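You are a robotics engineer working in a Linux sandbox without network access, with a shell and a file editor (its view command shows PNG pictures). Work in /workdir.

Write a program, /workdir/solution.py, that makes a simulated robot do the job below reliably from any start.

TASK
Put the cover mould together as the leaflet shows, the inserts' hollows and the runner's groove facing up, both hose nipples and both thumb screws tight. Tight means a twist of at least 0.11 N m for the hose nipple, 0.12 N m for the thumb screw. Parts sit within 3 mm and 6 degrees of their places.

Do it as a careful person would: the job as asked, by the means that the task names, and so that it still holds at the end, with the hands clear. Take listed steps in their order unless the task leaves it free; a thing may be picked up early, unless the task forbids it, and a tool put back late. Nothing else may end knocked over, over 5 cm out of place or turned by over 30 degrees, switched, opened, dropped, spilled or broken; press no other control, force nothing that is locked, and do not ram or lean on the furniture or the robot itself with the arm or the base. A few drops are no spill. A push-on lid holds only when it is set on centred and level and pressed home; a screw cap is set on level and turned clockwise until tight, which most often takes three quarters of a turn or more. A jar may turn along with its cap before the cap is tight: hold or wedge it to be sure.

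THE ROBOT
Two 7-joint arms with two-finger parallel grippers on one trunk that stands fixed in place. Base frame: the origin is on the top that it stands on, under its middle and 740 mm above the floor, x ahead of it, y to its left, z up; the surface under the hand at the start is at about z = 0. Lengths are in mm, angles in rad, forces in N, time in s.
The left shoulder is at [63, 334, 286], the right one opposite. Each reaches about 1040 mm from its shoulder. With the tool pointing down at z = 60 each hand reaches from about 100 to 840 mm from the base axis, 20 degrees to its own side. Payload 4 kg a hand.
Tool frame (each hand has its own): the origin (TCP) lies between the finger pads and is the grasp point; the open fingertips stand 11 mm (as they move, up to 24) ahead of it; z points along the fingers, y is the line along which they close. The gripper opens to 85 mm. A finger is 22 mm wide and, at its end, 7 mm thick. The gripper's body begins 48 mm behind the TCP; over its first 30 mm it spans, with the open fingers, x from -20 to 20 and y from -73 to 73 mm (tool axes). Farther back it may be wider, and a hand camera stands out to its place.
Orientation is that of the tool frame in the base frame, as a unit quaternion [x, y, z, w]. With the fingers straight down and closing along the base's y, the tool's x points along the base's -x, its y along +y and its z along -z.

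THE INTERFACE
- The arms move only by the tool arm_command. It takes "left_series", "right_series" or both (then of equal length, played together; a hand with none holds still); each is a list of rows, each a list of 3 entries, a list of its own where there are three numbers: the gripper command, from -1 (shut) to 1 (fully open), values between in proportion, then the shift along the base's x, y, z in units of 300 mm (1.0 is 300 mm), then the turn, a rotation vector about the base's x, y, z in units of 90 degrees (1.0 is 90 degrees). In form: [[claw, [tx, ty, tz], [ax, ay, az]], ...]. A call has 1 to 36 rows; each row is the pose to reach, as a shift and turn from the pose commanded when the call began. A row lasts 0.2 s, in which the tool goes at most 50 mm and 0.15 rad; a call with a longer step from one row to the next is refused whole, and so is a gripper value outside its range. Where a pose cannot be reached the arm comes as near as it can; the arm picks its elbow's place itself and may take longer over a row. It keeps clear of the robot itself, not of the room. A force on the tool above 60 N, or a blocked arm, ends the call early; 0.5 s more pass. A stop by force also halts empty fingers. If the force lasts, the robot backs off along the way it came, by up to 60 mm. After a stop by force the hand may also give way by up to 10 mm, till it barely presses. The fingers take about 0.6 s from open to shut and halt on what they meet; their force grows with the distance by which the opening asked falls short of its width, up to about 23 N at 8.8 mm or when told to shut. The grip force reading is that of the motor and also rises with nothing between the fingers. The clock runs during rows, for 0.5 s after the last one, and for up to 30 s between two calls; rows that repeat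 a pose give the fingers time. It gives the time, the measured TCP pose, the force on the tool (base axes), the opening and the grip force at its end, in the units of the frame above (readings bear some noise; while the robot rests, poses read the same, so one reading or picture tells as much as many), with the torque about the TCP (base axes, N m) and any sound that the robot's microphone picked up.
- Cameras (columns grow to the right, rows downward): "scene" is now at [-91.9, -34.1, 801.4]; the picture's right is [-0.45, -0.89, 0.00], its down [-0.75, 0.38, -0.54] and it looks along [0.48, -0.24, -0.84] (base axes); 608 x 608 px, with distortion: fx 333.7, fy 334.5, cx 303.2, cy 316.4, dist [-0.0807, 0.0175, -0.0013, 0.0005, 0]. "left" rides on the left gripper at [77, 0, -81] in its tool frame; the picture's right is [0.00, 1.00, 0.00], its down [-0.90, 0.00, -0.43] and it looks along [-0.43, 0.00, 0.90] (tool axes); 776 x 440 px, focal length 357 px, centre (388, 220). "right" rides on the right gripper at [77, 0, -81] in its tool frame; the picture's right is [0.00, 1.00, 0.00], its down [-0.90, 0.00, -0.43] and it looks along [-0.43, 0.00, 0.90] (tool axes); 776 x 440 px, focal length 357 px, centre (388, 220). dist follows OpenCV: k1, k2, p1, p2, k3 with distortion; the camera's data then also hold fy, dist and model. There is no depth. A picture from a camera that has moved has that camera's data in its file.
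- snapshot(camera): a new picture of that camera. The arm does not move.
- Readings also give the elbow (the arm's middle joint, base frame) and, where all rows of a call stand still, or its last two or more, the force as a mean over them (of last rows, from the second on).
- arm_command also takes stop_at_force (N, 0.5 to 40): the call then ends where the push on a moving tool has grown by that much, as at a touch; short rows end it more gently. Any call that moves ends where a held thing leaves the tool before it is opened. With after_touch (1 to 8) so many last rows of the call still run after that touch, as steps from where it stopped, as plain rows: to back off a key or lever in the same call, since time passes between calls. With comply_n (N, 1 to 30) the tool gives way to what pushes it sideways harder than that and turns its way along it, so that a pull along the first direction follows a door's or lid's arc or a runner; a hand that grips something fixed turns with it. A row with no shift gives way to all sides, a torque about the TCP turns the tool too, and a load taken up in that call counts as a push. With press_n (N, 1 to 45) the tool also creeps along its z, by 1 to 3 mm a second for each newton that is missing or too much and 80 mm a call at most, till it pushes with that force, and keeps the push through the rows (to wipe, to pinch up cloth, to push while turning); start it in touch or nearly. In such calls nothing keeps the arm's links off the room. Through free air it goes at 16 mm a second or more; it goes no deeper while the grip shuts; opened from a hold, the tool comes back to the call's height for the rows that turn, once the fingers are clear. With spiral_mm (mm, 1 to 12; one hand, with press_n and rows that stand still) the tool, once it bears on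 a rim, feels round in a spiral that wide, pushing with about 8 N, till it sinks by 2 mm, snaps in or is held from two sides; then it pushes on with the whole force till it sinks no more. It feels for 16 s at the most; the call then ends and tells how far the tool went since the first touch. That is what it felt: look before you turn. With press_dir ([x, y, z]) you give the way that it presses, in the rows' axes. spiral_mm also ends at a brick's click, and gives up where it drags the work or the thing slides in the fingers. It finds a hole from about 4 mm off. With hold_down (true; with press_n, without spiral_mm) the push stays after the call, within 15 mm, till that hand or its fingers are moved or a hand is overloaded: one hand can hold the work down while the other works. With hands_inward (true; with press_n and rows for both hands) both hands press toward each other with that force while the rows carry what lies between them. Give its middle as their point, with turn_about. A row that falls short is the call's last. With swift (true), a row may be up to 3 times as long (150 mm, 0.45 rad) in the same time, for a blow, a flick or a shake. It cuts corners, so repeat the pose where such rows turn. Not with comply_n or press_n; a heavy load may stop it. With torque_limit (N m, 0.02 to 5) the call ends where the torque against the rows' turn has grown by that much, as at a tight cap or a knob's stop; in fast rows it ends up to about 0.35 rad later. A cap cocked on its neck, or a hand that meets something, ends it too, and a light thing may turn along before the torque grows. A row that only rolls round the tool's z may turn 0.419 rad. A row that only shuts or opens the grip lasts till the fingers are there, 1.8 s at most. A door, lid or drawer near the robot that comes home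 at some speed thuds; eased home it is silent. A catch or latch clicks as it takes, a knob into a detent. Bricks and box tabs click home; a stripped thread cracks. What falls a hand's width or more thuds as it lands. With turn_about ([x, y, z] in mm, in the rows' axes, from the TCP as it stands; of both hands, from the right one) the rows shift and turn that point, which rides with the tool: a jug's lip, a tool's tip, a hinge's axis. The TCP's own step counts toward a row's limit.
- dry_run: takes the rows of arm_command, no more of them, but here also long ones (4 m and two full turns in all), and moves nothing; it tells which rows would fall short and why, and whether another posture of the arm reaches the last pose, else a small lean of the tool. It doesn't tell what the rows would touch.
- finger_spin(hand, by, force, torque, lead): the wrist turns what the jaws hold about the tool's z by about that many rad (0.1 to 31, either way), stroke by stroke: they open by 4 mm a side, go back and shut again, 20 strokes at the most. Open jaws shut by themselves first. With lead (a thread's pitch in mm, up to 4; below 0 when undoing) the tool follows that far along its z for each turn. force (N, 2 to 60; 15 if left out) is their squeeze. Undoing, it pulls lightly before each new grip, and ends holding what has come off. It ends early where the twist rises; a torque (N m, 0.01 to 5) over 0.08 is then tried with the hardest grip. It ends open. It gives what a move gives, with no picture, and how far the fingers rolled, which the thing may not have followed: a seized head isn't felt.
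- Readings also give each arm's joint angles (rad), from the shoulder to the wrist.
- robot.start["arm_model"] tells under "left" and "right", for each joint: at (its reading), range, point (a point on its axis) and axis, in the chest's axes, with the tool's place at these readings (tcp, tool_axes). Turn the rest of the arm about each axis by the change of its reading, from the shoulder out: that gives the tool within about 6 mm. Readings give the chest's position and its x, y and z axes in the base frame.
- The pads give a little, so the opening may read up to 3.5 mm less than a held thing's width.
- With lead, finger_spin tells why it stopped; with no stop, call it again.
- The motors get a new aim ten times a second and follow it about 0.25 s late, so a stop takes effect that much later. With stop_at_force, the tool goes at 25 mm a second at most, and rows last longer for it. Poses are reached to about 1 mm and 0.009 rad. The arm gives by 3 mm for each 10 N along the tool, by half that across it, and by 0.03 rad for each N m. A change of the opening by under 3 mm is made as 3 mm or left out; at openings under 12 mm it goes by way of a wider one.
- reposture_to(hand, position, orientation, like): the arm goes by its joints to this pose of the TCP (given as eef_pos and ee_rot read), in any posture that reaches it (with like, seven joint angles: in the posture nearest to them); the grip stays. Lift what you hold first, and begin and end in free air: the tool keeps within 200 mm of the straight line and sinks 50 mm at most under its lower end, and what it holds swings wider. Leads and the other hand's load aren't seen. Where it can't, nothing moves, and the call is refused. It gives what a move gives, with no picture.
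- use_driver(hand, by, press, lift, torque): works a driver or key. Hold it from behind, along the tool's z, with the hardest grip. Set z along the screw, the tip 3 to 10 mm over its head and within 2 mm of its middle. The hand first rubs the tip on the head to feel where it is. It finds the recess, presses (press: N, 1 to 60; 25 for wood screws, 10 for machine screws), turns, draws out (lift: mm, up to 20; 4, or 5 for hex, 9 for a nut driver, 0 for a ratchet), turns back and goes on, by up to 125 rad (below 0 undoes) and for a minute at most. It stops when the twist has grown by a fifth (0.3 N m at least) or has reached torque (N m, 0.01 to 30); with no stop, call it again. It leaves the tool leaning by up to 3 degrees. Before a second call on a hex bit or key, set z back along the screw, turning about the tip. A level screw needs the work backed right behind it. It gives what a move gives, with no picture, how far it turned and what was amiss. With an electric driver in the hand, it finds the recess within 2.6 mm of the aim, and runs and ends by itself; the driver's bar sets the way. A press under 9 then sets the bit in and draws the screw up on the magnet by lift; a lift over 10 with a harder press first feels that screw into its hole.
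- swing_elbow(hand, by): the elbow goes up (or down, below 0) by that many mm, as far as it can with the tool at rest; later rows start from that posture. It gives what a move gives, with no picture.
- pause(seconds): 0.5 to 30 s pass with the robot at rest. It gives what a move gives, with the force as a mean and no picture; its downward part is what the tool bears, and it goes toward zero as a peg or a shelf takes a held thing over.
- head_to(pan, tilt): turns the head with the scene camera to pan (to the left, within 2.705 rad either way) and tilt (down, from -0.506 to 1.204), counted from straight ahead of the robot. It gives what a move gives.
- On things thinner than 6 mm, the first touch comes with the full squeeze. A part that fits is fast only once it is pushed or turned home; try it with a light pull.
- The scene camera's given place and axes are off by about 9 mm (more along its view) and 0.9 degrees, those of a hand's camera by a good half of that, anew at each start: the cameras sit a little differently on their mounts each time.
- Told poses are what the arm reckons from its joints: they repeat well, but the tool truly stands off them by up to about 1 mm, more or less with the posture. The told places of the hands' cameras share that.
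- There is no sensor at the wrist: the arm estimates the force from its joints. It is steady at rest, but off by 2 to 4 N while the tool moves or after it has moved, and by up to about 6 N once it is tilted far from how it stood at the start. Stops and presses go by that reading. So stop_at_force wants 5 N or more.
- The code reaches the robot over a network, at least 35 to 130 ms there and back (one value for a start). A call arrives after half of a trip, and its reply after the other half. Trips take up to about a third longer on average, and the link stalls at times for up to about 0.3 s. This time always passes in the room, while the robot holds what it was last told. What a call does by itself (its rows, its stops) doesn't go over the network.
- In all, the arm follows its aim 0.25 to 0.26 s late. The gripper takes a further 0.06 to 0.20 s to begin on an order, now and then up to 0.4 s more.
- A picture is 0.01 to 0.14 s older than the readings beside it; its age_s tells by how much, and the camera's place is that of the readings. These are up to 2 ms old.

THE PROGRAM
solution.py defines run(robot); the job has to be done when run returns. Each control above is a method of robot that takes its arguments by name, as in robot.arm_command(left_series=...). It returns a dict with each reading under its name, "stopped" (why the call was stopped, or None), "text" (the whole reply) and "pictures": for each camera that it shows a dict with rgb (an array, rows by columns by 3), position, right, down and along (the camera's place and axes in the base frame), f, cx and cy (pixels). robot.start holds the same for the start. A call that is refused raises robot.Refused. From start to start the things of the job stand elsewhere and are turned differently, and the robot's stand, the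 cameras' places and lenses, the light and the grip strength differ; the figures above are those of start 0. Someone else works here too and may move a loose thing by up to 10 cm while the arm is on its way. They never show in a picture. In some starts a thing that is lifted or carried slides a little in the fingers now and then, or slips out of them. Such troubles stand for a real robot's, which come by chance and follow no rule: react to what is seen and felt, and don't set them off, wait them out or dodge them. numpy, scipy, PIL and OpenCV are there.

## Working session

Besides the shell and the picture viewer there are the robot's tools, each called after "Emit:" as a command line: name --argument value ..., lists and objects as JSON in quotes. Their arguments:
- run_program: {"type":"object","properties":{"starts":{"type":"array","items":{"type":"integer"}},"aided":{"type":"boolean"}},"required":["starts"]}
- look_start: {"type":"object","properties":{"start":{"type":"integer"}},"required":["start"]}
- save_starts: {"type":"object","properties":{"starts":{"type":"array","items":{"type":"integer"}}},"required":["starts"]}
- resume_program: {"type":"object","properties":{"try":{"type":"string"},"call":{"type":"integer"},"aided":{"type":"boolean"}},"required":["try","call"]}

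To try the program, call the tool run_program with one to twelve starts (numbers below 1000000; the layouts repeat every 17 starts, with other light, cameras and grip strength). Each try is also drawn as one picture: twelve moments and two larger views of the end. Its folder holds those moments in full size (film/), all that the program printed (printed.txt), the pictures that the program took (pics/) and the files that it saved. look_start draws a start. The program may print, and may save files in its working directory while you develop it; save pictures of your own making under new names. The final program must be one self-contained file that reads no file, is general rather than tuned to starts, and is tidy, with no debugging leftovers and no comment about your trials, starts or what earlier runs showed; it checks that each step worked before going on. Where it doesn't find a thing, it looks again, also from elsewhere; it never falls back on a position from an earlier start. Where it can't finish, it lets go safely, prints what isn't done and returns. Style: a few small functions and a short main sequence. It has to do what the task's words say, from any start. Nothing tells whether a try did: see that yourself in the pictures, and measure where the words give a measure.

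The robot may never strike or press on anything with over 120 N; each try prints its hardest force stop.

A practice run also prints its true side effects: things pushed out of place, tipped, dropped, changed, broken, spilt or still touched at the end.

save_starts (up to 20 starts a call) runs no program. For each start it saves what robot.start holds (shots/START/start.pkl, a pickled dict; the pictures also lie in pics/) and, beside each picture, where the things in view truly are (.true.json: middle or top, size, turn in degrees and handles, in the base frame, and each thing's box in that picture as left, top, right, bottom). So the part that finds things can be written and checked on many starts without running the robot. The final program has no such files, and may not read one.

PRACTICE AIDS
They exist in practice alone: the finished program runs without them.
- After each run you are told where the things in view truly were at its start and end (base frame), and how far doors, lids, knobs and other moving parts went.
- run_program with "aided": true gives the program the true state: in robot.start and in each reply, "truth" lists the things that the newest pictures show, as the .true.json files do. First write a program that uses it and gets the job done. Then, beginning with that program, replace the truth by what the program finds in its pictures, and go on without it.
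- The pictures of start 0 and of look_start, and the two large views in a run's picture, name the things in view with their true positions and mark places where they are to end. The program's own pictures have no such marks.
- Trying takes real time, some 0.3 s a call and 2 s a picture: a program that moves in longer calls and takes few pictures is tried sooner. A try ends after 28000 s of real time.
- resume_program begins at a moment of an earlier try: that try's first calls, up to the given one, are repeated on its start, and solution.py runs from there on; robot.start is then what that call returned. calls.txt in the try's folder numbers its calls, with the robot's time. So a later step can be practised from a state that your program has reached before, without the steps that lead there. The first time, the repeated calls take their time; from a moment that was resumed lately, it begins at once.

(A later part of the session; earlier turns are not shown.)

```bash
cd /workdir/dev; cat src/c_arm.py src/f_plan.py
```

```text
# ---------------------------------------------------------------- arms

def hand_balls(opening):
    """The gripper and its camera as balls (x, y, z, radius) in the tool frame."""
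    tip, half = fingertip(opening), opening / 2
    balls = [(0, 0, -70, 24), (82, 0, -92, 32), (50, 25, -155, 30), (50, -25, -155, 30), (-22, 0, -105, 35)]
    balls += [(0, 0, z, 44) for z in (-115, -150, -190, -230)]
    for s in SIDES:
        balls += [(x, s * (half + 3.5), tip - 3.5, 3.5) for x in (-8, 0, 8)]
        balls += [(x, s * (half + 5), tip - z, 5.5) for x in (-6, 6) for z in (12, 22, 32)]
        balls += [(0, s * (half + 15), tip - 50, 18), (0, s * (half / 2 + 34), -58, 21)]
    return np.array(balls)


def placed_balls(T, balls):
    return np.c_[placed(T, balls[:, :3]), balls[:, 3]]


def ball_gaps(balls, others):
    """The gap from each ball to the nearest of some others."""
    return (norm(balls[..., None, :3] - others[:, :3], axis=-1) - others[:, 3]).min(-1) - balls[..., 3]


class Links:
    """One arm's kinematics, from the model that the robot gives."""

    def __init__(self, model, chest):
        self.rest, self.limits = np.array(model["at"]), np.array(model["range"])
        self.points = np.array(model["point"]) + chest
        self.axes = np.array(model["axis"]) / norm(model["axis"], axis=1)[:, None]
        self.tool = pose(np.add(model["tcp"], chest))
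        self.tool[:3, :3] = Rotation.from_matrix(np.transpose(model["tool_axes"])).as_matrix()
        T, points, axes = self.forward(np.zeros(7))
        self.shoulder = np.r_[points[0, :2], points[1, 2]]
        self.lengths = np.diff([*points[1::2, 2], T[2, 3]])
        self.signs, self.stretched = np.sign(axes.sum(1)), T[:3, :3]
        self.girths = np.array([52, 54, 62, 73, 52, 48, 50, 54])  # radii, from shoulder to wrist

    def forward(self, q):
        T, points, axes = np.eye(4), [], []
        for point, axis, angle in zip(self.points, self.axes, q - self.rest):
            points.append(T[:3, :3] @ point + T[:3, 3])
            axes.append(T[:3, :3] @ axis)
            T[:3, :3] = T[:3, :3] @ turn(axis * angle)
            T[:3, 3] = points[-1] - T[:3, :3] @ point
        return T @ self.tool, np.array(points), np.array(axes)

    def posture(self, T, swivel):
        """Joint angles for a pose with the third joint as near swivel as the first one lets it; or None."""
        upper, fore, hand = self.lengths
        x, y, z = T[:3, 3] - hand * T[:3, 2] - self.shoulder
        bend = (x * x + y * y + z * z - upper ** 2 - fore ** 2) / (2 * upper * fore)
        out = fore * np.sqrt(max(1 - bend ** 2, 0))
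        side = out * np.sin(swivel) / np.hypot(x, y)
        if abs(bend) > 0.96 or abs(side) > 0.95:
            return None
        first = np.clip(np.arctan2(y, x) - np.arcsin(side), *(self.limits[0] + (0.31, -0.31)))
        side = np.sin(np.arctan2(y, x) - first)
        if abs(side) * np.hypot(x, y) > 0.8 * out:
            return None
        swivel = np.arcsin(side * np.hypot(x, y) / out)
        q = [first, np.arctan2(np.hypot(x, y) * np.sqrt(1 - side ** 2), z)
             - np.arctan2(out * np.cos(swivel), upper + fore * bend), swivel, np.arccos(bend)]
        R = (pose(yaw=q[0], pitch=q[1]) @ pose(yaw=q[2], pitch=q[3]))[:3, :3].T
        R = R @ T[:3, :3] @ self.stretched.T
        q.append(np.arctan(R[1, 2] / R[0, 2]))
        R = turn((0, 0, -q[4])) @ R
        q += [np.arctan2(R[0, 2], R[2, 2]), np.arctan2(R[1, 0], R[1, 1])]
        q = np.array(q) * self.signs
        return None if self.excess(q, 1.5).any() else q

    def excess(self, q, spare=1.0):
        """How far each joint stands in the margin at the ends of its range."""
        margin = spare * np.array([0.2, 0.1, 1.0, 0.03, 0.2, 0.08, 0.2])
        return np.abs(q - q.clip(self.limits[:, 0] + margin, self.limits[:, 1] - margin))

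    def follow(self, q, poses):
        """The joint angles with which the arm follows rows, or None if it can't."""
        path, allowed = [], 1.5 * self.excess(q)
        for goal in poses:
            for _ in range(3):
                T, points, axes = self.forward(q)
                jacobian = np.r_[np.cross(axes, T[:3, 3] - points).T, axes.T]
                error = step_between(T, goal)
                change = jacobian.T @ np.linalg.solve(jacobian @ jacobian.T, error)
                q = q + change
                if norm(change) < 0.02:
                    break
            if norm(change) > 0.02 or (self.excess(q) > allowed).any():
                return None
            path.append(q)
        return path

    def balls(self, q, hand):
        """The whole arm as balls, with those of its hand."""
        T, points, _ = self.forward(q)
        shoulder, elbow, wrist = points[1::2]
        share = np.array([[0.4], [0.6], [0.8], [1.0]])
        middles = np.r_[shoulder + share * (elbow - shoulder), elbow + share * (wrist - elbow)]
        return np.r_[np.c_[middles, self.girths], placed_balls(T, hand)]

    def is_cramped(self, q, hand):
        """Whether a joint is near the end of its range, or the hand near the upper arm."""
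        upper, _, hand = np.split(self.balls(q, hand), (3, 8))
        return self.excess(q).any() or ball_gaps(hand, upper).min() < 20


AMPLE, SCANT = 0.15, 0.06  # margins round the balls, as shares of their radii


class Room:
    """What one arm has to keep clear of."""

    def __init__(self, things, other_arm, margin=AMPLE):
        self.solids, self.other, self.margin = Solids(things), other_arm, margin

    def spare(self, balls):
        """The clearance of each ball beyond a margin that grows with its size."""
        gaps = np.minimum(self.solids.gap(balls[..., :3]) - balls[..., 3], ball_gaps(balls, self.other) - 20)
        return gaps - self.margin * balls[..., 3]

    def lets_pass(self, balls, arrive=True):
        """Whether moving balls keep clear and arrive so; those that start too near may not get nearer."""
        balls = np.array(balls)
        thirds = np.linspace(balls[:-1], balls[1:], 3, endpoint=False, axis=1)
        spare = self.spare(np.concatenate([*thirds, balls[-1:]]))
        receding = (spare > np.maximum.accumulate(spare).clip(None, 0) - 3).all()
        return receding and (not arrive or spare[-1].min() > -3)


SWIVELS = (0, -0.4, 0.4, -0.8, 0.8)
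LIFTS = (0, 20, 45, 70, 110, 170, 240, 320)
DRAWN_IN, LEEWAY = (0, -0.5, 0, -0.2, 0, 0.4, 0), (0.4, 0.5, 0.3, 0.4, 0.3, 0.4, 0.5)


def sweep(a, b, stride=0.06):
    """The postures between two, with all joints turning evenly."""
    return list(np.linspace(a, b, int(np.abs(b - a).max() / stride) + 2))


class Arm:
    def __init__(self, robot, name):
        self.robot, self.name = robot, name
        self.links = Links(robot.start["arm_model"][name], robot.start["chest position"])
        self.opening, self.held = 85.0, None
        self.camera = Camera()
        self.read(robot.start)
        self.aim = self.T

    def read(self, reply):
        self.T = pose(reply[self.name + "_eef_pos"])
        self.T[:3, :3] = Rotation.from_quat(reply[self.name + "_ee_rot"]).as_matrix()
        self.q = np.array(reply[self.name + "_joint angles"])
        self.width = reply[self.name + "_gripper_width"]
        self.force = np.array(reply[self.name + "_wrist_force"])
        self.torque = np.array(reply[self.name + "_torque"])

    def call(self, control, goal, **arguments):
        """Runs a control that should end at goal, and keeps track of the commanded pose."""
        try:
            reply = getattr(self.robot, control)(**arguments)
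        except self.robot.Refused as refusal:
            raise Refusal(f"{control} was refused: {refusal}")
        self.read(reply)
        miss = step_between(goal, self.T)
        arrived = norm(miss[:3]) < 1.5 and norm(miss[3:]) < 0.015
        pushed = norm(self.force) > 9 and len(arguments) == 1
        self.aim = self.T if reply["stopped"] or not (arrived or pushed) else stepped(goal, arrived * miss / 4)
        return reply

    def series(self, poses):
        steps = [step_between(self.aim, T) for T in poses]
        claw = self.opening / 42.5 - 1
        rows = [[claw, (s[:3] / 300).tolist(), (s[3:] * 2 / PI).tolist()] for s in steps]
        return {self.name + "_series": rows}

    def rows(self, poses, **options):
        return self.call("arm_command", poses[-1], **self.series(poses), **options)

    def grip(self, opening):
        self.opening = min(opening, 85.0)
        self.rows([self.aim])

    def rise(self, by):
        stop = self.rows(line(self.aim, raised(self.aim, by), 20))["stopped"]
        if stop:
            raise Trouble(stop)

    def lower(self, goal):
        """Goes gently down round a part, stopping at a touch."""
        self.rows(line(self.aim, goal, 10) + [goal], stop_at_force=8)
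        if norm(step_between(goal, self.T)[:3]) > 2.5:
            raise Trouble(f"the {self.name} hand met something on its way down")

    def press(self, force, depth, **options):
        """Lets the tool sink, by up to about depth, till it pushes with a force."""
        rows = [self.aim] * int(np.clip(6 + depth / 1.5, 6, 36))
        return self.rows(rows, press_n=force, press_dir=[0, 0, -1], **options)

    def view(self):
        picture = self.robot.snapshot(camera=self.name)["pictures"][self.name]
        return View(picture, self.T[:3, 3], self.width, self.camera)

    def glide(self, poses, **options):
        """Moves through free air."""
        for i in range(0, len(poses), 36):
            self.check(self.rows(poses[i:i + 36], **options), poses[:i + 36][-1])

    def reposture(self, posture, stride):
        """Goes to a posture by the joints; a load that tilts keeps to this way only in short moves."""
        ups = [self.links.forward(q)[0][2, :3] for q in sweep(self.q, posture)]
        tilt = norm(np.diff(ups, axis=0), axis=1).sum() if self.held else 0
        moves = int(max(np.abs(posture - self.q)[:6].max() / stride, tilt / 0.22)) + 1
        for q in np.linspace(self.q, posture, moves + 1)[1:]:
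            T = self.links.forward(q)[0]
            self.check(self.call(
                "reposture_to", T, hand=self.name, position=T[:3, 3].tolist(), like=q.tolist(),
                orientation=Rotation.from_matrix(T[:3, :3]).as_quat().tolist()), T)

    def check(self, reply, goal):
        miss = step_between(goal, self.T)
        if "blocked" in (reply["stopped"] or ""):
            self.links.girths = np.minimum(self.links.girths + 8, 90)
        if reply["stopped"] or norm(miss[:3]) > 7 or norm(miss[3:]) > 0.06:
            print('MISS', miss, self.q)  #D
            raise Trouble(reply["stopped"] or f"the {self.name} hand fell short")

    def hand(self):
        balls = hand_balls(self.width)
        if self.held:
            balls = np.r_[balls, placed_balls(self.held.T, self.held.shape.balls())]
        return balls

    def balls(self):
        return self.links.balls(self.q, self.hand())

    def reach(self, room, poses, hand):
        """The last posture with which the arm passes all poses, or None."""
        if all(room.spare(placed_balls(T, hand)).min() > 0 for T in poses[::-1]):
            for swivel in SWIVELS:
                postures = [self.links.posture(T, swivel) for T in poses]
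                if all(q is not None for q in postures) and all(
                        room.spare(self.links.balls(q, hand[:0])).min() > 0 for q in postures):
                    return postures[-1]
        return None

    def travel(self, room, goal, below=0.0):
        """Goes to goal in a posture that also reaches some way below; False if there is no clear way."""
        for berth, stride in ((12, 1.0), (15, 0.25), (40, 0.25)):
            legs = Pilot(self.links, self.hand(), room, berth).legs(self.aim, self.q, goal, below)
            with suppress(Refusal):
                for leg in legs:
                    if isinstance(leg, list):
                        self.glide(leg)
                    else:
                        self.reposture(leg, stride)
                return bool(legs)
            print('REFUSED', berth, self.q, goal[:3, 3], '#', SPY.n)  #D
        return False


class Pilot:
    """Finds clear ways for one arm. A leg of a way is a list of poses for rows, or a posture."""

    def __init__(self, links, hand, room, berth):
        self.links, self.hand, self.room = links, hand, room
        self.berth = berth  # the extra room that the hand is given in moves by the joints

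    def clear(self, path, more=0.0, arrive=True):
        hand = self.hand + (0, 0, 0, more)
        return bool(path) and self.room.lets_pass([self.links.balls(q, hand) for q in path], arrive)

    def lands(self, q, fall, below):
        path = self.links.follow(q, fall)
        beyond = path and self.links.follow(path[-1], fall[-1:] + line(fall[-1], raised(fall[-1], -below)))
        return self.clear(path) and self.clear(beyond, -60)

    def legs(self, start, q, goal, below):
        """A low way up, across and down with the elbow up, else one round what is in between."""
        links, blocked = self.links, []
        for lift, swivel in sorted(product(LIFTS, SWIVELS), key=lambda way: way[0] + 250 * abs(way[1])):
            level = min(start[2, 3], goal[2, 3]) + lift
            top, over = (raised(T, max(level - T[2, 3], 0)) for T in (start, goal))
            rise, fall = [start] + line(start, top), [over] + line(over, goal) + [goal]
            posture = links.posture(over, swivel)
            risen = posture is not None and links.follow(q, rise)
            if risen and self.lands(posture, fall, below):
                joints, across = sweep(risen[-1], posture), [top] + line(top, over)
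                path = np.abs(posture - risen[-1]).max() < 0.4 and links.follow(risen[-1], across)
                if path and self.clear(risen + path) and self.lands(path[-1], fall, below):
                    return [rise + across + fall]
                if self.clear(risen + joints) and self.clear(joints, self.berth):
                    return [rise, posture, fall]
                if self.clear(risen, arrive=False) and self.clear([posture] * 2):
                    blocked.append((rise, risen[-1], posture, fall))
        for rise, first, last, fall in blocked[::len(blocked) // 3 + 1]:
            postures = self.roundabout(first, last)
            if postures:
                return [rise, *postures[1:], fall]
        return []

    def roundabout(self, first, last):
        """Postures from first to last, found by growing a tree of clear sweeps from each."""
        chance, trees = np.random.default_rng(0), [[[first]], [[last]]]
        for k in range(400):
            wish = first + chance.random(7) * (last - first) + chance.normal(DRAWN_IN, LEEWAY)
            mine = self.grow(trees[k % 2], wish)
            theirs = self.grow(trees[1 - k % 2], mine[-1])
            if np.allclose(mine[-1], theirs[-1]):
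                return self.shortened((mine + theirs[::-1])[::1 - 2 * (k % 2)])
        return []

    def grow(self, tree, wish):
        """Extends a tree's nearest branch toward a posture, as far as the way is clear."""
        branch = min(tree, key=lambda postures: norm(postures[-1] - wish))
        for q in sweep(branch[-1], wish, 0.35)[1:]:
            if self.links.is_cramped(q, self.hand) or not self.clear(sweep(branch[-1], q), self.berth):
                break
            branch = branch + [q]
            tree.append(branch)
        return branch

    def shortened(self, postures):
        for k in range(len(postures) - 1, 0, -1):
            if k == 1 or self.clear(sweep(postures[0], postures[k]), self.berth):
                return postures[:1] + self.shortened(postures[k:])
        return postures


# ---------------------------------------------------------------- planning

# The heights between which the fingers may hold each part so that it can still go home.
HOLDS = {RUNNER: (18, 30), INSERT: (18, 30), NIPPLE: (7.5, 18.3), PILLAR: (36, 57), PLATE: (8, 20),
         BUSH: (8, 18), SPRUE: (20, 29), RING: (0, 10), SCREW: (17.7, 29)}
HOVER = 48


@dataclass(eq=False)
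class Grip:
    cost: float
    width: float
    T: np.ndarray  # the tool in the part's frame
    short: float  # how far the fingers keep the part from going home


@dataclass(eq=False)
class Move:
    arm: Arm
    part: Thing
    grip: Grip
    opening: float
    take: np.ndarray  # the turn about its own axis at which the part is taken
    goal: np.ndarray  # the part's pose at the end


def symmetries(shape):
    return [pose(yaw=a) for a in np.arange(0, 2 * PI, PI / 12 if shape.round else PI)]


def grips(shape):
    """The ways to hold a part, the simplest first. The hand leans about its closing line only."""
    low, high = HOLDS[shape]
    _, _, _, a, b, _, r = max((s for s in shape.solids if abs(s[2] - low - 3) < s[5]), key=lambda s: s[3])
    sides = [0] if shape.round else np.arange(0, PI, PI / 8 if r else PI / 2)
    leans = [(lean, 6 * (lean > 0.2), 0) for lean in (0, 0.1, 0.2, 0.3, 0.45, 0.6)]
    leans += product((0.8, 1.0), (6, 3, 0, -3), (0, 3, 6))
    found = []
    for side, (lean, shift, short), s, flip in product(sides, leans, SIDES, (0, 1)):
        z = low + 1.2 + (11 - shift) * np.sin(lean) - short
        if high - z > 4.3 and (lean or s > 0):
            width = 2 * (a if side else b)
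            middle = pose((0, 0, (low + high) / 2))
            T = middle @ pose(roll=PI * flip) @ inv(middle) @ pose((0, 0, z), side, PI + s * lean)
            cost = lean + short / 20 - (high - z) / 100 + width / 500 + flip
            found.append(Grip(cost, width, T @ pose((s * shift, 0, -fingertip(width))), short))
    return sorted(found, key=lambda grip: grip.cost)


def rough_grips(part):
    """Ways to hold a part from above however it lies, only to take it elsewhere on the mat."""
    x, y, _ = min(part.T[:3, :3].T[::-1], key=lambda axis: abs(axis[2]) > 0.9)
    across = np.array(list(product((-11, -7, 0, 7, 11), np.arange(-45, 45, 0.5), (0, -3, -8, -16))))
    inner = (np.abs(across[:, 0]) < 8) & (across[:, 2] < 0)
    solids, found = Solids([part]), []
    for yaw, lean, shift, z in product((0, PI / 2, PI, -PI / 2), (0, -0.3, 0.3, -0.6, 0.6),
                                       (0, -6, 6, -11, 11, -22, 22), (-11, -8, -5, -2, 2, 7)):
        tips = pose(part.middle + (0, 0, z), np.arctan2(y, x) + yaw) @ pose((shift, 0, 0), pitch=PI + lean)
        hit = solids.gap(placed(tips, across)) < 0
        inside, held = across[hit, 1], across[hit & inner, 1]
        if len(held) > 30 and np.ptp(inside) < min(np.ptp(held) + 1.5, 78) and (
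                z < 0 or yaw % PI or not part.shape.round):
            width = np.ptp(inside) + 0.5
            tool = tips @ pose((0, (inside.min() + inside.max()) / 2, -fingertip(width)))
            cost = abs(lean) + abs(shift) / 40 + z / 40 + width / 300
            found.append(Grip(cost, width, inv(part.T) @ tool, 0))
    return sorted(found, key=lambda grip: grip.cost)


def ways_to(arm, room, T, shape, grip, opening):
    """The turns of a part at T with which an arm can grip it: (cost, turn, posture)."""
    found, hand = [], hand_balls(opening)
    for twist in symmetries(shape):
        tool = T @ twist @ grip.T
        corners = placed(tool, [(11 * s, 0, fingertip(grip.width)) for s in SIDES])
        if tool[2, 2] < -0.5 and abs(tool[2, 1]) < 0.6 and corners[:, 2].min() > 0.7:
            q = arm.reach(room, [raised(tool, HOVER), tool], hand)
            if q is not None:
                near = max(0, 15 - room.spare(placed_balls(tool, hand[hand[:, 3] > 10])).min())
                over = max(0, -tool[1, 3] * np.sign(arm.links.shoulder[1]) - 150)
                found.append((0.1 * near + over / 50 + 20 * abs(tool[2, 1]) + abs(q[2]) + 0.1 * q[6] ** 2, twist, q))
    return found


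def plan(bench, parts, goals, choice):
    """The simplest move, with a choice of grips, that takes one of the parts to one of the goals."""
    shape, best, least = parts[0].shape, None, np.inf
    rooms = {(arm, part): bench.room(arm, part) for arm in bench.arms for part in parts}
    for grip, ((arm, part), room) in product(choice, rooms.items()):
        fixed = 10 * grip.cost + 2 * (arm is not bench.active) + 2 * (arm not in bench.calibrated)
        fixed += sum(1.5 + 10 * np.allclose(grip.T, move.grip.T)
                     for move in bench.tried if move.arm is arm and move.part is part)
        if fixed >= least:
            continue
        for gap in (14, 7):
            opening = min(grip.width + gap, 85)
            takes = ways_to(arm, room, part.T, shape, grip, opening)
            if takes:
                break
        for goal in goals if takes else ():
            puts = ways_to(arm, room, raised(goal, grip.short), shape, grip, grip.width + 8)
            for (a, take, p), (b, put, q) in product(takes, puts):
                eye = goal @ put @ grip.T @ MOUNT
                cost = (fixed + a + b + (gap < 10) + apart(eye, bench.base.T) / 80
                        + 0.3 * np.abs(p - q).max() + 0.15 * np.abs(p - arm.q).max())
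                if cost < least:
                    best, least = Move(arm, part, grip, opening, take, goal @ put), cost
    return best


def free_spots(bench, shape):
    """Spots on the mat with room all round, the best first."""
    things = Solids(bench.known() + bench.body[1:] + bench.bounds)
    grid = np.array(list(product(range(-160, 161, 20), range(-340, 341, 20), [15])))
    spots = placed(bench.base.T, grid)
    room = np.minimum(things.gap(spots) - shape.radius, 50)
    reach = np.min([norm((spots - arm.links.shoulder)[:, :2], axis=1) for arm in bench.arms], axis=0)
    found = []
    for k in np.argsort(0.05 * norm(grid, axis=1) - room - 0.3 * reach.clip(0, 300)):
        T = pose((*spots[k, :2], 0))
        if room[k] > 5 and all(apart(T, other) > 120 for other in found):
            found.append(T)
    return found[:6]


def halts(spot, rest):
    return [spot @ pose(yaw=k * PI / 4) @ rest for k in range(8)]


def detour(bench, part, goal):
    """A move that lays a part elsewhere on the mat, if possible so that it can go on to goal."""
    shape, any_move = part.shape, None
    rests = shape.rests[:2] + [raised(rest, 4) for rest in shape.rests[1:2]]
    ways = [(rest, grips(shape)) for rest in rests if rest[2, :3] @ part.T[2, :3] > -0.5]
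    ways.append((shape.resting(part.T), rough_grips(part)))
    for (rest, choice), spot in product(ways, free_spots(bench, shape)):
        goals = halts(spot, rest)
        while goals and (move := plan(bench, [part], goals, choice)):
            if plan(bench, [Thing(shape, move.goal)], [goal], grips(shape)):
                return move
            any_move = any_move or move
            goals = [T for T in goals if not any(np.allclose(T @ s, move.goal) for s in symmetries(shape))]
    return any_move


def next_move(bench, parts, goal):
    """A move that takes a part to goal, or else nearer to that; with scant clearance only if need be."""
    for bench.margin in (AMPLE, SCANT):
        move = plan(bench, parts, [goal], grips(parts[0].shape))
        for part in parts:
            move = move or detour(bench, part, goal)
        if move:
            return move
    raise Trouble(f"no {parts[0].shape.name} can be gripped as it lies")
```

```bash
cd /workdir; cat dev/src/spy.py; cat dev/sm.sh; cat dev/h.py; cat dev/v.py; ls runs | tail -25; cat runs/023_start84/log.txt | grep -n -B6 -A6 "clear way" | head -150
```

```text
# ---- dev only
import pickle, time, traceback
np.set_printoptions(precision=2, suppress=True, linewidth=170)
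import builtins, re
_log = []
def print(*a):
    t = ' '.join(str(x) for x in a)
    for p, q in [(r"the (right|left) tool went since the first touch:", ''), (r"stopped in row \d+ \((right|left) hand\): ", ''), ('it sank and bears again, or is held from two sides', 'SANK'), ('; the commanded pose is now the measured one', ''), (r", 'press_dir': \[0, 0, -1\]", ''), (r'(?<=\S) +', ' '), (r"\{'hand.*?\}", ''), ('the twist at the wrist rose to the torque asked for', 'TWIST'), ('the force on the tool changed.*tool got', 'TOUCH'), (r'-?\b0\.(?=[ \]])', '0'), ('array', '')]: t = re.sub(p, q, t)
    _log.append(t)
def d6(a, b): return step_between(pose(), inv(a) @ b) * [1, 1, 1, 57.3, 57.3, 57.3]
def DBG(g, f):
    f = sorted(f, key=lambda t: -t.score)
    if f and (.25 < f[0].score < .5 or f[0].score > .3 and not f[0].upright): print('   ?', g.spot[:2].round(), int(g.area), [(t.shape.name + ('' if t.upright else '*'), round(float(t.score), 2)) for t in f[:3]])
def TRUE(shape, T): return [(t['centre'], t['yaw'], t['tilt']) for t in SPY.truth or [] if t['name'] == shape.name and norm(T[:2, 3] - t['centre'][:2]) < 18]
DROP = {'*': 0}; SALT = 0; CLEAN = 0
class Spy:
    def __init__(s, r): s.r = r; s.start = r.start; s.Refused = r.Refused; s.t = 0; s.n = 0; s.last = dict(r.start); s.shots = []; s.calls = []; s.seen = {}; s.truth = []
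    chance = None; armed = False; done = ()
    def inject(s, k):
        key = next(a for a in k if 'series' in a); rows = k[key]; h = key[:-7]; w = s.last[h + '_gripper_width']
        s.chance = s.chance or np.random.default_rng(int(abs(sum(s.start['left_eef_pos'])) * 10) + SALT)
        if rows[-1][0] > -1: s.armed = True
        who = [f.name for f in traceback.extract_stack()]; name = next((l.split()[1][0] + l.split()[2] for l in _log[::-1] if l[:2] == '=='), '')
        if rows[-1][0] == -1 and len(rows) > 4 and len(k) == 1 and s.armed and 'put' in who and 'travel' in who:
            s.armed = False
            if int(abs(sum(s.start['left_eef_pos'])) * 10) % 10 >= CLEAN and s.chance.random() < DROP.get(name, DROP['*']) and name not in s.done:
                s.done += (name,); i = int(len(rows) * s.chance.uniform(.4, .85)); o = (w + 10) / 42.5 - 1
                s.r.arm_command(**{key: rows[:i] + [[o] + r[1:] for r in rows[i:i + 4]]}); print('DROP', name, i, len(rows))
                return dict(s.r.arm_command(**{key: [[o, [0, 0, .1], [0, 0, 0]]] * 3 + [[-1, [0, 0, .1], [0, 0, 0]]] * 4}), stopped='the held thing left the tool')
    def __getattr__(s, n):
        def f(**k):
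            s.n += 1; r = s.inject(k) if n == 'arm_command' else None
            r = r or getattr(s.r, n)(**k)
            if n == 'snapshot':
                h = k['camera']; p = dict(r['pictures'][h], tp=np.array(s.last[h + '_eef_pos']), w=s.last[h + '_gripper_width'], hand=h, n=s.n, truth=r.get('truth'))
                p['png'] = cv2.imencode('.png', p.pop('rgb'))[1]; s.shots.append(p); s.truth = r.get('truth')
                for t in s.truth or []: s.seen[t['name']] = [u for u in s.truth if u['name'] == t['name']]
            if 't' in r and n != 'snapshot':
                s.calls.append((s.n, n, k, {a: b for a, b in r.items() if a not in ('pictures', 'text', 'truth')})); s.last.update(r)
                extra = [l for l in r['text'].split('\n') if not l.startswith(('hardest press', 'stops so far', 'strokes', 't:', 'left_', 'right_', 'chest', 'head', 'truth', 'right joints', 'left joints'))]
                if (extra or r['stopped']) and not (n == 'finger_spin' and not r['stopped']): print('   #%d' % s.n, n, {a: b for a, b in k.items() if 'series' not in a and a not in ('like','position','orientation')}, '%.1fs' % (r['t'] - s.t), extra)
                s.t = r['t']
            return r
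        return f
_view, _init = Arm.view, Bench.__init__
def _ini(b, r): _init(b, r); SPY.bench = b
def _vw(a):
    import sys
    v = _view(a); b = SPY.bench; L = lambda ts: [(t.shape.name, t.T.copy()) for t in ts if t]
    _states[SPY.n] = dict(who=sys._getframe(1).f_code.co_name, fix=a.camera.fix.copy(), mould=L(b.mould), loose=L(b.loose), bounds=L(b.bounds), held=L([a.held]), q=[x.q for x in b.arms]); return v
_states = {}; Arm.view, Bench.__init__ = _vw, _ini
_run = run
def run(robot):
    global SPY
    SPY = Spy(robot)
    try:
        _run(SPY)
    except Exception:
        print(traceback.format_exc()); builtins.print(traceback.format_exc()[-150:])
    print('robot time', SPY.t, 'calls', SPY.n, 'pictures', len(SPY.shots), 'cpu', round(time.process_time()))
    builtins.print('; '.join(l[:70] for l in _log if l.startswith('robot time')), [l for l in _log if l.startswith('Not done')][:1])
    open('log.txt', 'w').write('\n'.join(_log) + '\n')
    pickle.dump({k: v for k, v in robot.start.items() if k != 'pictures'}, open('start.pkl', 'wb'))
    pickle.dump(SPY.calls, open('calls.pkl', 'wb'))
    pickle.dump(_states, open('states.pkl', 'wb'))
    pickle.dump(SPY.shots, open('shots.pkl', 'wb'))
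cd /workdir/runs; for r in $1*; do echo "--- $r L$((${r#*start}%17)) spun: $(grep -h '^  spun' $r/log.txt | cut -c8- | tr '\n' ';')"; grep -h "Setback\|leant\|^=>\|REFUSED\|HALVE\|^DROP\|^missing \['\|Not done\|examined\|Traceback\|seek" $r/log.txt | cut -c1-${W:-130} | uniq -c | cut -c7- | head -${N:-14}; done
"""offline harness: loads the dev build"""
import sys,types,json,time,numpy as np
from fake import Fake
from u import *
S=types.ModuleType('S'); sys.modules['S']=S; exec(open('/workdir/dev/all.py').read()+open('/workdir/dev/src/spy.py').read(),S.__dict__); del S.print
globals().update({k:v for k,v in S.__dict__.items() if k[0]!='_'})
S.SPY=types.SimpleNamespace(truth=[],n=0,seen={})
def truth(s): return json.load(open(f'/workdir/shots/{s%17}/pics/000_scene.true.json'))['things']
def baseof(s):
    pil=[t['centre'] for t in truth(s) if t['name']=='guide pillar'][0]; return Thing(BASE,pose((pil[0]-10,pil[1]+193,0)))
def setup(run,n=16):
    s=int(run.split('start')[1]); P=load(run); b=Bench(Fake(s%17,S)); cams={a.name:a.camera for a in b.arms}
    def mk(p):
        if 'rgb' not in p: p['rgb']=cv2.imdecode(p['png'],1)
        v=View(p,p['tp'],p['w'],cams[p['hand']]); v.n=p.get('n'); v.truth=p.get('truth'); return v
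    V=[mk(p) for p in P[:n]]
    base=baseof(s)
    for _ in 'ab': base=align(base,[v for v in V if v.camera is cams['right']][:6],[])
    b.base=base; b.bounds=find_bounds(V,base,b.free)
    return b,V,lambda n:mk(next(p for p in P if p['n']>=n))
def show(v,things,box=None,s=1,others=()):
    im=v.rgb.clip(0,255).astype('u1')
    if box is not None: im=zoom(im,*box,s)
    for t in things:
        u=v.edges_of(t,[o for o in others if o is not t])[1]
        if box is not None: u=(u-box[:2]+box[2])*s+(s-1)/2
        for a in u: cv2.circle(im,tuple(int(round(k*16)) for k in a),8,(255,0,255),-1,cv2.LINE_AA,4)
    return im
SH={s.name:s for s in [*KIT,BASE,WALL,LEAFLET,NEIGHBOURS]}
def states(run,who=None):
    """(view, state) for each picture of a replayed run"""
    st=pickle.load(open(f'/workdir/runs/{run}/states.pkl','rb')); greys={'left':[],'right':[]}
    for p in load(run):
        s=st.get(p['n'])
        if s and (not who or s['who'] in who or p['n'] in who or len(greys[p['hand']])<4):
            c=Camera(); c.greys=greys[p['hand']]; c.fix=s['fix']; p['rgb']=cv2.imdecode(p['png'],1); v=View(p,p['tp'],p['w'],c); v.n=p['n']; v.truth=p.get('truth') or []; v.w=p['w']; del p['rgb']
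            if not who or s['who'] in who or p['n'] in who: yield v,types.SimpleNamespace(who=s['who'],**{k:[Thing(SH[n],T) for n,T in s[k] if n in SH] for k in('mould','loose','held','bounds')})
# v.py run n1 n2 ... : montage of the pictures taken at (or just after) these call numbers
import sys
from u import *
S=loadp(sys.argv[1]); ns=[int(a) for a in sys.argv[2:]]
P=[next((p for p in S if p['n']>=n),S[-1]) for n in ns]; k=1 if len(P)<=4 else .66
grid([cv2.resize(p['rgb'],None,fx=k,fy=k,interpolation=cv2.INTER_AREA) for p in P],cols=2 if len(P)<=4 else 3,labels=[(p['n'],p['tp'].round().tolist()) for p in P])
019_start49
019_start50
019_start52
020_start41
021_start60
021_start61
021_start62
021_start63
021_start65
021_start67
021_start69
021_start71
021_start72
021_start74
022_start60
023_start66
023_start68
023_start73
023_start75
023_start76
023_start77
023_start80
023_start84
023_start86
023_start94
174-  hand (([0.43, 0 , 0 ]), 0.68) (([0.34, 1.44, 4.65]), 0.76) 27.5 []
175-  host [-0.3 0.08 0.1 ] 0.9 121
176-  pressed 8 [ 0.06 0.32 1.66 -0.23 0.02 -0.27] [-1.3 -0.4 0.5] 27.5
177-  host [-0.59 -0.45 -0.18] 0.9 98
178-  seat 0.0 [ 0.07 -0.54 0 ] 0.94 []
179-== guide bush right [ 82.25 -483.48 9. ] 1.0 lean 0.80 w 27.6 # 456
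180:Setback: the right arm has no clear way
181-TROUBLE [ 253.5 -186.5 125.4] 35.9 # 456
182-  inspect guide bush 1.0 0.88 288
183-  inspect guide bush 0.5 0.90 284
184-  inspect guide bush 0.4 0.90 302
185-== guide bush right [ 82.25 -483.48 9. ] 1.0 lean 0.80 w 27.6 # 482
186:Setback: the right arm has no clear way
187-TROUBLE [ 193.4 -122.2 194.8] 85.3 # 482
188-  inspect guide bush 1.0 0.87 288
189-  inspect guide bush 0.3 0.93 285
190-  inspect guide bush 0.3 0.89 297
191-== guide bush right [ 82.25 -483.48 9. ] 1.0 lean 0.80 w 27.6 # 506
192:Setback: the right arm has no clear way
193-TROUBLE [ 206.1 -113.5 194.7] 84.8 # 506
194-  inspect guide bush 1.1 0.86 289
195-  inspect guide bush 0.3 0.92 284
196-  inspect guide bush 0.4 0.87 303
197-== guide bush right [ 82.25 -483.48 9. ] 1.0 lean 1.00 w 27.6 # 532
198:Setback: the right arm has no clear way
199-TROUBLE [ 193.3 -122. 194.6] 85.3 # 532
200-  inspect guide bush 1.0 0.88 287
201-  inspect guide bush 0.3 0.88 285
202-  inspect guide bush 0.3 0.87 297
203-== guide bush right [ 82.25 -483.48 9. ] 1.0 lean 0.80 w 27.6 # 556
204:Setback: the right arm has no clear way
205-TROUBLE [ 206.5 -113.3 194.8] 85.3 # 556
206-  inspect guide bush 0.9 0.89 290
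207-  inspect guide bush 0.4 0.92 282
208-  inspect guide bush 0.3 0.91 302
209-== guide bush left [ 82.25 -483.48 9. ] 1.0 lean 1.00 w 27.6 # 582
210-  pre [-0.78 0.32 0 0 0 0 ] 0.85
```

```bash
cd /workdir; sed -n 165,235p runs/023_start84/log.txt; cat dev/sim.py; cat dev/fake.py; cat dev/u.py | head -40
```

```text
== guide bush right [ 426.87 -445.66 9. ] 1.0 lean 0.00 w 27.6 # 401
  pre [-0.3 -0.11 0 0 0 0 ] 0.86
  hand (([0.04, 0 , 0 ]), 0.61) (([-0.03, -0.02, 1.7 ]), 0.72) 27.3 []
  host [-0.03 0.52 -0.01] 0.92 152
  pressed 8 [ 0.24 -0.44 0.8 -0.04 -0.11 0.09] [-0.9 -2.3 6.6] 27.3
  host [-0.34 0.38 -0.13] 0.9 123
  seat 0.0 [ 0.14 -0.01 0 ] 0.89 []
== guide bush right [ 30.13 -409.13 9. ] 1.0 lean 0.80 w 27.6 # 419
  pre [-3. -0.25 0 0 0 0 ] 0.71
  hand (([0.43, 0 , 0 ]), 0.68) (([0.34, 1.44, 4.65]), 0.76) 27.5 []
  host [-0.3 0.08 0.1 ] 0.9 121
  pressed 8 [ 0.06 0.32 1.66 -0.23 0.02 -0.27] [-1.3 -0.4 0.5] 27.5
  host [-0.59 -0.45 -0.18] 0.9 98
  seat 0.0 [ 0.07 -0.54 0 ] 0.94 []
== guide bush right [ 82.25 -483.48 9. ] 1.0 lean 0.80 w 27.6 # 456
Setback: the right arm has no clear way
TROUBLE [ 253.5 -186.5 125.4] 35.9 # 456
  inspect guide bush 1.0 0.88 288
  inspect guide bush 0.5 0.90 284
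  inspect guide bush 0.4 0.90 302
== guide bush right [ 82.25 -483.48 9. ] 1.0 lean 0.80 w 27.6 # 482
Setback: the right arm has no clear way
TROUBLE [ 193.4 -122.2 194.8] 85.3 # 482
  inspect guide bush 1.0 0.87 288
  inspect guide bush 0.3 0.93 285
  inspect guide bush 0.3 0.89 297
== guide bush right [ 82.25 -483.48 9. ] 1.0 lean 0.80 w 27.6 # 506
Setback: the right arm has no clear way
TROUBLE [ 206.1 -113.5 194.7] 84.8 # 506
  inspect guide bush 1.1 0.86 289
  inspect guide bush 0.3 0.92 284
  inspect guide bush 0.4 0.87 303
== guide bush right [ 82.25 -483.48 9. ] 1.0 lean 1.00 w 27.6 # 532
Setback: the right arm has no clear way
TROUBLE [ 193.3 -122. 194.6] 85.3 # 532
  inspect guide bush 1.0 0.88 287
  inspect guide bush 0.3 0.88 285
  inspect guide bush 0.3 0.87 297
== guide bush right [ 82.25 -483.48 9. ] 1.0 lean 0.80 w 27.6 # 556
Setback: the right arm has no clear way
TROUBLE [ 206.5 -113.3 194.8] 85.3 # 556
  inspect guide bush 0.9 0.89 290
  inspect guide bush 0.4 0.92 282
  inspect guide bush 0.3 0.91 302
== guide bush left [ 82.25 -483.48 9. ] 1.0 lean 1.00 w 27.6 # 582
  pre [-0.78 0.32 0 0 0 0 ] 0.85
  hand (([ 0.55, 0 , 0 ]), 0.9) (([ 0.16, 0.22, -1.82]), 0.95) 26.9 []
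  host [-0.46 0.22 -0.65] 0.9 175
  pressed 8 [-0.49 0.46 1.19 -0.38 0.25 -0.21] [0.1 3.2 7.9] 26.9
  host [-0.69 0.03 -0.65] 0.85 151
  seat 0.0 [-0.32 -0.03 0 ] 0.94 []
== sprue bush left [ 61.68 -158.48 15. ] 1.0 lean 0.00 w 24 # 625
  pre [-0.62 0.21 0 0 0 0 ] 0.85
  hand (([0.46, 0 , 0 ]), 0.76) (([-0.97, 1.74, -1.09]), 0.79) 23.9 []
  host [-0.44 -0.17 -0.57] 0.97 112
  pressed 8 [-0.04 -0.5 0.6 0.04 0.32 0 ] [0.4 3.4 6.4] 23.9
  host [-0.82 0.1 -0.59] 0.9 120
  seat 0.0 [ 0.36 0 0 ] 0.84 []
== locating ring right [ 325.75 -368.68 5. ] 1.0 lean 0.00 w 57.4 # 642
  pre [ 0.24 0.33 0 0 0 0.02] 0.9
  hand (([-0.12, 0 , 0 ]), 0.78) (([ 0.28, -0.48, 0.39]), 0.84) 57.1 []
  host [-0.3 -0.07 -0.42] 0.94 105
  pressed 8 [ 0.37 -0.07 0.2 0.15 -0.2 -0.13] [-1.5 -2.4 7.9] 57.1
  host [ 0.05 0.08 -0.44] 0.91 110
  seat 0.0 [ 0.15 -0.19 0.29] 0.94 []
== thumb screw right [ 331.28 -305.02 15. ] 1.0 lean 0.00 w 18.2 # 665
  pre [-0.43 0.66 0 0 0 0 ] 0.9
  hand (([-0.32, 0 , 0 ]), 0.8) (([-0.83, 0.53, -0.17]), 0.81) 18.1 []
  host [-0.02 0.14 -0.28] 0.97 160
  pressed 8 [-0.16 -0.3 -0.1 0.07 -0.09 0.25] [-2.7 -0.9 10.5] 17.6
  host [-0.36 0.71 -0.44] 0.95 136
"""logic/planner test: kinematic robot, perfect perception. sim.py seed... (seed>=100: parts shuffled, >=200: toppled too)"""
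from h import *
import builtins, traceback
SH={s.name:s for s in KIT}
def world(seed):
    s=seed%17; rng=np.random.default_rng(seed); base=baseof(s); B=base.T
    W=[Thing(RACK,B@pose((-15.5,-268,0)))]
    bounds=[Thing(WALL,B@pose((0,-417,0),yaw=-PI/2)),Thing(WALL,pose((0,1300,0),yaw=PI/2)),Thing(WALL,B@pose((436,0,0))),Thing(LEAFLET,B@pose((237,0,0),pitch=-LEAFLET_SLOPE)),Thing(LEAFLET,B@pose((237,780,0),pitch=-LEAFLET_SLOPE))]
    for t in truth(s):
        if t['name'] in SH and (seed<100 or t['name'] in('top plate','guide pillar')):
            sh=SH[t['name']]; W.append(Thing(sh,pose(t['centre'],np.radians(t['yaw']+90))@pose(-sh.middle)))
    import glob
    for f in sorted(glob.glob('/workdir/runs/*/states.pkl'))[::-1] if seed<100 else ():
        if int(f.split('start')[1].split('/')[0])%17==s:
            st=next((x for x in pickle.load(open(f,'rb')).values() if x['who']=='take'),None)
            if st and len(st['mould'])==1 and len(st['loose'])>=21: W=[Thing(SH[n],T) for n,T in st['loose']]; break
    body=[Thing(MAST,pose()),Thing(ARM_FOOT,pose((63,334,0))),Thing(ARM_FOOT,pose((63,-334,0)))]
    for sh in KIT:
        while sum(t.shape is sh for t in W)<KIT[sh]:
            y=rng.uniform(-40,395) if sh in(RUNNER,INSERT) else rng.uniform(-395,40)
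            rest=sh.rests[rng.integers(len(sh.rests)) if seed>=200 and rng.random()<.5 else 0]
            t=Thing(sh,B@pose((rng.uniform(-260,260),y,0),rng.uniform(0,7))@rest)
            if t.middle[0]>0 and Solids(W+[base]+bounds+body).gap(placed(t.T,sh.hull[:,:3])).min()>12: W.append(t)
    return base,bounds,W,body
class SimRobot(Fake):
    def __init__(s,seed):
        super().__init__(seed%17,S); s.base,s.bounds,s.W,s.body=world(seed); s.held={}; s.worst=99; s.sw=0
    def T(s,h): return s.L[h].forward(s.q[h])[0]
    def head_to(s,**k): pass
    def after(s,h):
        if h in s.held: t,rel,w=s.held[h]; t.T=s.T(h)@rel; s.st[h+'_gripper_width']=w
        b=s.L[h].balls(s.q[h],hand_balls(s.st[h+'_gripper_width'])); s.worst=min(s.worst,(Solids(s.bounds).gap(b[:,:3])-b[:,3])[b[:,3]>10].min()); s.sw=max(s.sw,abs(s.q[h][2]))
        g=Solids(s.bounds).gap(b[:,:3])-b[:,3]+99*(b[:,3]<10)
        if g.min()<5 and '-w' in sys.argv: print('   near',h,g.argmin(),b[g.argmin()].round(),g.min().round(1),h in s.held)
        if s.worst<0 and '-d' in sys.argv: raise ValueError(str((s.q[h],s.T(h)[:3,3])))
        return s.upd(h)
    def reposture_to(s,hand,**k): super().reposture_to(hand,**k); return s.after(hand)
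    def finger_spin(s,hand,**k):
        T=s.T(hand); t=min(s.W,key=lambda t:norm(t.middle-placed(T,(0,0,20)))+99*(t.shape not in(NIPPLE,SCREW))); z=22.6 if t.shape is NIPPLE else 57.6
        t.T[2,3]=max(z,t.T[2,3]-k['lead']*k['by']/6.28); al=s.L[hand].excess; s.L[hand].excess=lambda q:0*q; s.q[hand]=s.L[hand].follow(s.q[hand],[T@pose(yaw=a) for a in np.linspace(0,k['by'],20)])[-1]; s.L[hand].excess=al; s.st['t']+=60
        return dict(s.after(hand),stopped='twist' if t.T[2,3]==z else None,text='fingers rolled: 1.0',**{'fingers rolled':k['by']})
    def arm_command(s,left_series=None,right_series=None,**k):
        h='left' if left_series else 'right'; rows=left_series or right_series; w0=s.st[h+'_gripper_width']
        if 'press_n' in k and h in s.held:
            t=s.held[h][0]; z={RUNNER:12,INSERT:12,NIPPLE:26,PILLAR:12,PLATE:42,BUSH:42,SPRUE:42,RING:62,SCREW:61.6}[t.shape]; rows=[[-1,[0,0,(z-t.T[2,3])/300],[0,0,0]]]
        super().arm_command(**{h+'_series':rows}); T=s.T(h)
        if rows[-1][0]==-1 and h not in s.held and w0>5:
            p=placed(T,[(0,0,18)]); t=min(s.W,key=lambda t:Solids([t]).gap(p)[0]+norm(t.middle-p)/10); l=placed(inv(T)@t.T,t.shape.hull[:,:3])
            s.held[h]=(t,inv(T)@t.T,44 if t.shape is PLATE else np.ptp(l[:,1]))
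        if rows[-1][0]>-1: s.held.pop(h,None)
        return s.after(h)
class SimView(View):
    def __init__(s,arm):
        s.camera,s.f,s.centre,s.tool,s.size=arm.camera,357,np.array([388.,220]),arm.T,np.array([776,440]); o=arm.width
        s.fingers=[Thing(FINGER,s.tool@pose(yaw=a)@pose((0,o/2,fingertip(o)))) for a in(0,PI)]; s.mat=None
    @property
    def colours(s):
        if s.mat is None:
            px=np.dstack(np.meshgrid(*(np.arange(1.5,n,4) for n in s.size))); fl=s.ground(px.reshape(-1,2),.5)
            m=~Solids(RB.W+RB.bounds+RB.body+[RB.base]+s.fingers).hide(fl,s.eye)&(fl[:,0]>-60); s.mat=np.kron(m.reshape(px.shape[:2]),np.ones((4,4),bool))
        return dict(mat=s.mat)
def sfit(thing,views,others,free=(),*a,**k):
    t=min([t for t in RB.W+[RB.base] if t.shape is thing.shape],key=lambda t:norm(t.middle-thing.middle))
    if norm(t.middle-thing.middle)>10 or not views or t.T[:3,2]@thing.T[:3,2]<.99: return Thing(thing.shape,thing.T)
    if t.shape is BASE: return Thing(BASE,t.T,.9,100)
    return Thing(t.shape,stepped(thing.T,t.middle-thing.middle),.9,100)
S.fit=sfit; S.slid=lambda t,v,o,s:sfit(t,v,o); S.Arm.view=lambda a:SimView(a)
S.find_base=lambda v:Thing(BASE,RB.base.T) if v.shows(placed(RB.base.T,[(0,135,31),(0,-135,31)]),[]).all() else None
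S.align=lambda m,v,o:Thing(m.shape,m.T,.9,100); S.comb=lambda *a:None; S.right_way_up=lambda t,*a:t
def notice(b,views,shapes,least):
    for t in RB.W:
        if t.shape in shapes and t.shape in b.missing() and all(k.shape is not t.shape or norm(k.middle-t.middle)>8 for k in b.known()) and showing(views,t.middle,b.bounds+b.body) and t not in [h[0] for h in RB.held.values()]: b.loose.append(Thing(t.shape,t.T.copy(),.9,100))
S.Bench.notice=notice
V='-v' in sys.argv
import signal
def alarm(*a): raise TimeoutError
signal.signal(signal.SIGALRM,alarm)
_tr=S.Arm.travel
def tr(a,room,goal,*k):
    t=time.time(); q=a.q; ok=_tr(a,room,goal,*k)
    if not ok: S.print('NOWAY',a.name,q,a.T[:3,3],goal[:3,3],'%.1f'%(time.time()-t))
    if not ok and '-d' in sys.argv:
        L=a.links; P=Pilot(L,a.hand(),room); start=a.aim
        def why(path):
            if not path: return 'X'
            B=np.array([L.balls(x,a.hand()) for x in path]); sp=room.spare(B); i,j=np.unravel_index(sp.argmin(),sp.shape)
            return 'ok' if sp.min()>-3 else '%d@%d/%d b%d%s'%(sp.min(),i,len(B),j,'S' if room.solids.gap(B[i,j,None,:3])[0]-1.15*B[i,j,3]<-3 else 'A')
        print('to',goal[:3,3],'other',room.other[8,:3].round())
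        for lift in LIFTS[::2]:
            level=min(start[2,3],goal[2,3])+lift; top,over=(raised(T,max(level-T[2,3],0)) for T in(start,goal)); po=L.posture(over,0); ri=L.follow(q,[start]+line(start,top))
            print('  ',lift,'rise',why(ri),po is not None and ('fall',why(L.follow(po,[over]+line(over,goal))),'beyond',bool(L.follow(po,[over]+line(over,raised(goal,-sum(k))))),ri and why(sweep(ri[-1],po))))
        raise TimeoutError
    return ok
S.Arm.travel=tr
for seed in [int(a) for a in sys.argv[1:] if a[0]!='-']:
    RB=SimRobot(seed); log=[]; S.print=lambda *a:(log.append(' '.join(map(str,a))),V and str(a[0])[0]!=' ' and builtins.print(*a)); t0=time.time()
    signal.alarm(200 if V else 450)
    try: S._run(RB)
    except Exception: log.append('TROUBLE '+' '.join(f'{f.name}:{f.lineno}' for f in traceback.extract_tb(sys.exc_info()[2]))+' File '+repr(sys.exc_info()[1]))
    print(seed,'t %d'%RB.st['t'],'cpu %d'%(time.time()-t0),'rep',RB.nrep,'left',sum(' left ' in l for l in log if l[:2]=='=='),'wall %d'%RB.worst,'swivel %.1f'%RB.sw,sum(l[:2]=='=>' for l in log),'NOTDONE',sum(l[:8]=='Not done' for l in log),[l[:130] if 'File' not in l else l for l in log if l[0] not in ' =' and not l.startswith(('calib','missing []'))][:2],flush=True)
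"""kinematic stand-in for the robot, for planner checks"""
import pickle, json, numpy as np
from scipy.spatial.transform import Rotation as Rot
class Fake:
    class Refused(Exception): pass
    def __init__(s,n,S):
        s.S=S; s.start=pickle.load(open(f'/workdir/shots/{n}/start.pkl','rb')); s.start['truth']=json.load(open(f'/workdir/shots/{n}/pics/000_scene.true.json'))['things']
        s.st=dict(s.start); s.L={h:S.Links(s.start['arm_model'][h],s.start['chest position']) for h in('left','right')}; s.q={h:np.array(s.start[h+'_joint angles']) for h in s.L}
        for h in s.L: s.upd(h)
        s.start.update(s.st); s.nrep=0
    def upd(s,h):
        T=s.L[h].forward(s.q[h])[0]; s.st.update({h+'_eef_pos':T[:3,3],h+'_ee_rot':Rot.from_matrix(T[:3,:3]).as_quat(),h+'_joint angles':s.q[h].round(3),'text':'t:'}); return dict(s.st)
    def arm_command(s,left_series=None,right_series=None,**k):
        h='left' if left_series else 'right'; rows=left_series or right_series; assert len(rows)<=36
        d=np.diff([[0]*6]+[list(np.array(r[1])*300)+list(np.array(r[2])*np.pi/2) for r in rows],axis=0)
        T=s.L[h].forward(s.q[h])[0]; P=[s.S.stepped(T,np.r_[np.array(r[1])*300,np.array(r[2])*np.pi/2]) for r in rows]
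        for a,b in zip([T]+P,P):
            d=s.S.step_between(a,b); assert np.linalg.norm(d[:3])<=50 and np.linalg.norm(d[3:])<=.15,d
        al=s.L[h].excess; s.L[h].excess=lambda q,*a:al(q,0)
        s.q[h]=s.L[h].follow(s.q[h],P+P[-1:])[-1]; s.L[h].excess=al; s.st['t']+=.2*len(rows)+.5; s.st[h+'_gripper_width']=(rows[-1][0]+1)*42.5; return s.upd(h)
    def reposture_to(s,hand,position,orientation,like):
        T=s.S.pose(position); T[:3,:3]=Rot.from_quat(orientation).as_matrix(); q=s.L[hand].follow(np.array(like),[T,T])[-1]
        s.st['t']+=.5+abs(q-s.q[hand]).max()/.37; s.q[hand]=q; s.nrep+=1; return s.upd(hand)
    def snapshot(s,camera): return dict(pictures=s.start['pictures'])
import pickle, numpy as np, cv2
from PIL import Image, ImageDraw
def load(run): return pickle.load(open(f'/workdir/runs/{run}/shots.pkl','rb'))
def grid(ims,out='/workdir/view/m.png',cols=2,labels=None):
    ims=[Image.fromarray(np.ascontiguousarray(i)) if isinstance(i,np.ndarray) else i for i in ims]
    w=max(i.width for i in ims);h=max(i.height for i in ims)
    W=Image.new('RGB',(w*min(cols,len(ims)),h*((len(ims)+cols-1)//cols)))
    for i,im in enumerate(ims):
        W.paste(im,(w*(i%cols),h*(i//cols)))
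        if labels: ImageDraw.Draw(W).text((w*(i%cols)+3,h*(i//cols)+3),str(labels[i]),fill=(255,0,255))
    W.save(out)
def proj(p,X):
    d=np.asarray(X,float)-p['position']; z=d@p['along']
    return np.stack([p['cx']+p['f']*(d@p['right'])/z,p['cy']+p['f']*(d@p['down'])/z],-1)
def back(p,u,v,z):
    d=p['along']+(u-p['cx'])/p['f']*p['right']+(v-p['cy'])/p['f']*p['down']
    return p['position']+d*(z-p['position'][2])/d[2]
def zoom(img,u,v,r,s):
    M=np.array([[s,0,(r-u)*s+(s-1)/2],[0,s,(r-v)*s+(s-1)/2]],float)
    return cv2.warpAffine(img,M,(int(2*r*s),int(2*r*s)),flags=cv2.INTER_CUBIC)
def loadp(run):
    S=load(run)
    for p in S: p['rgb']=cv2.imdecode(p['png'],1)
    return S
```

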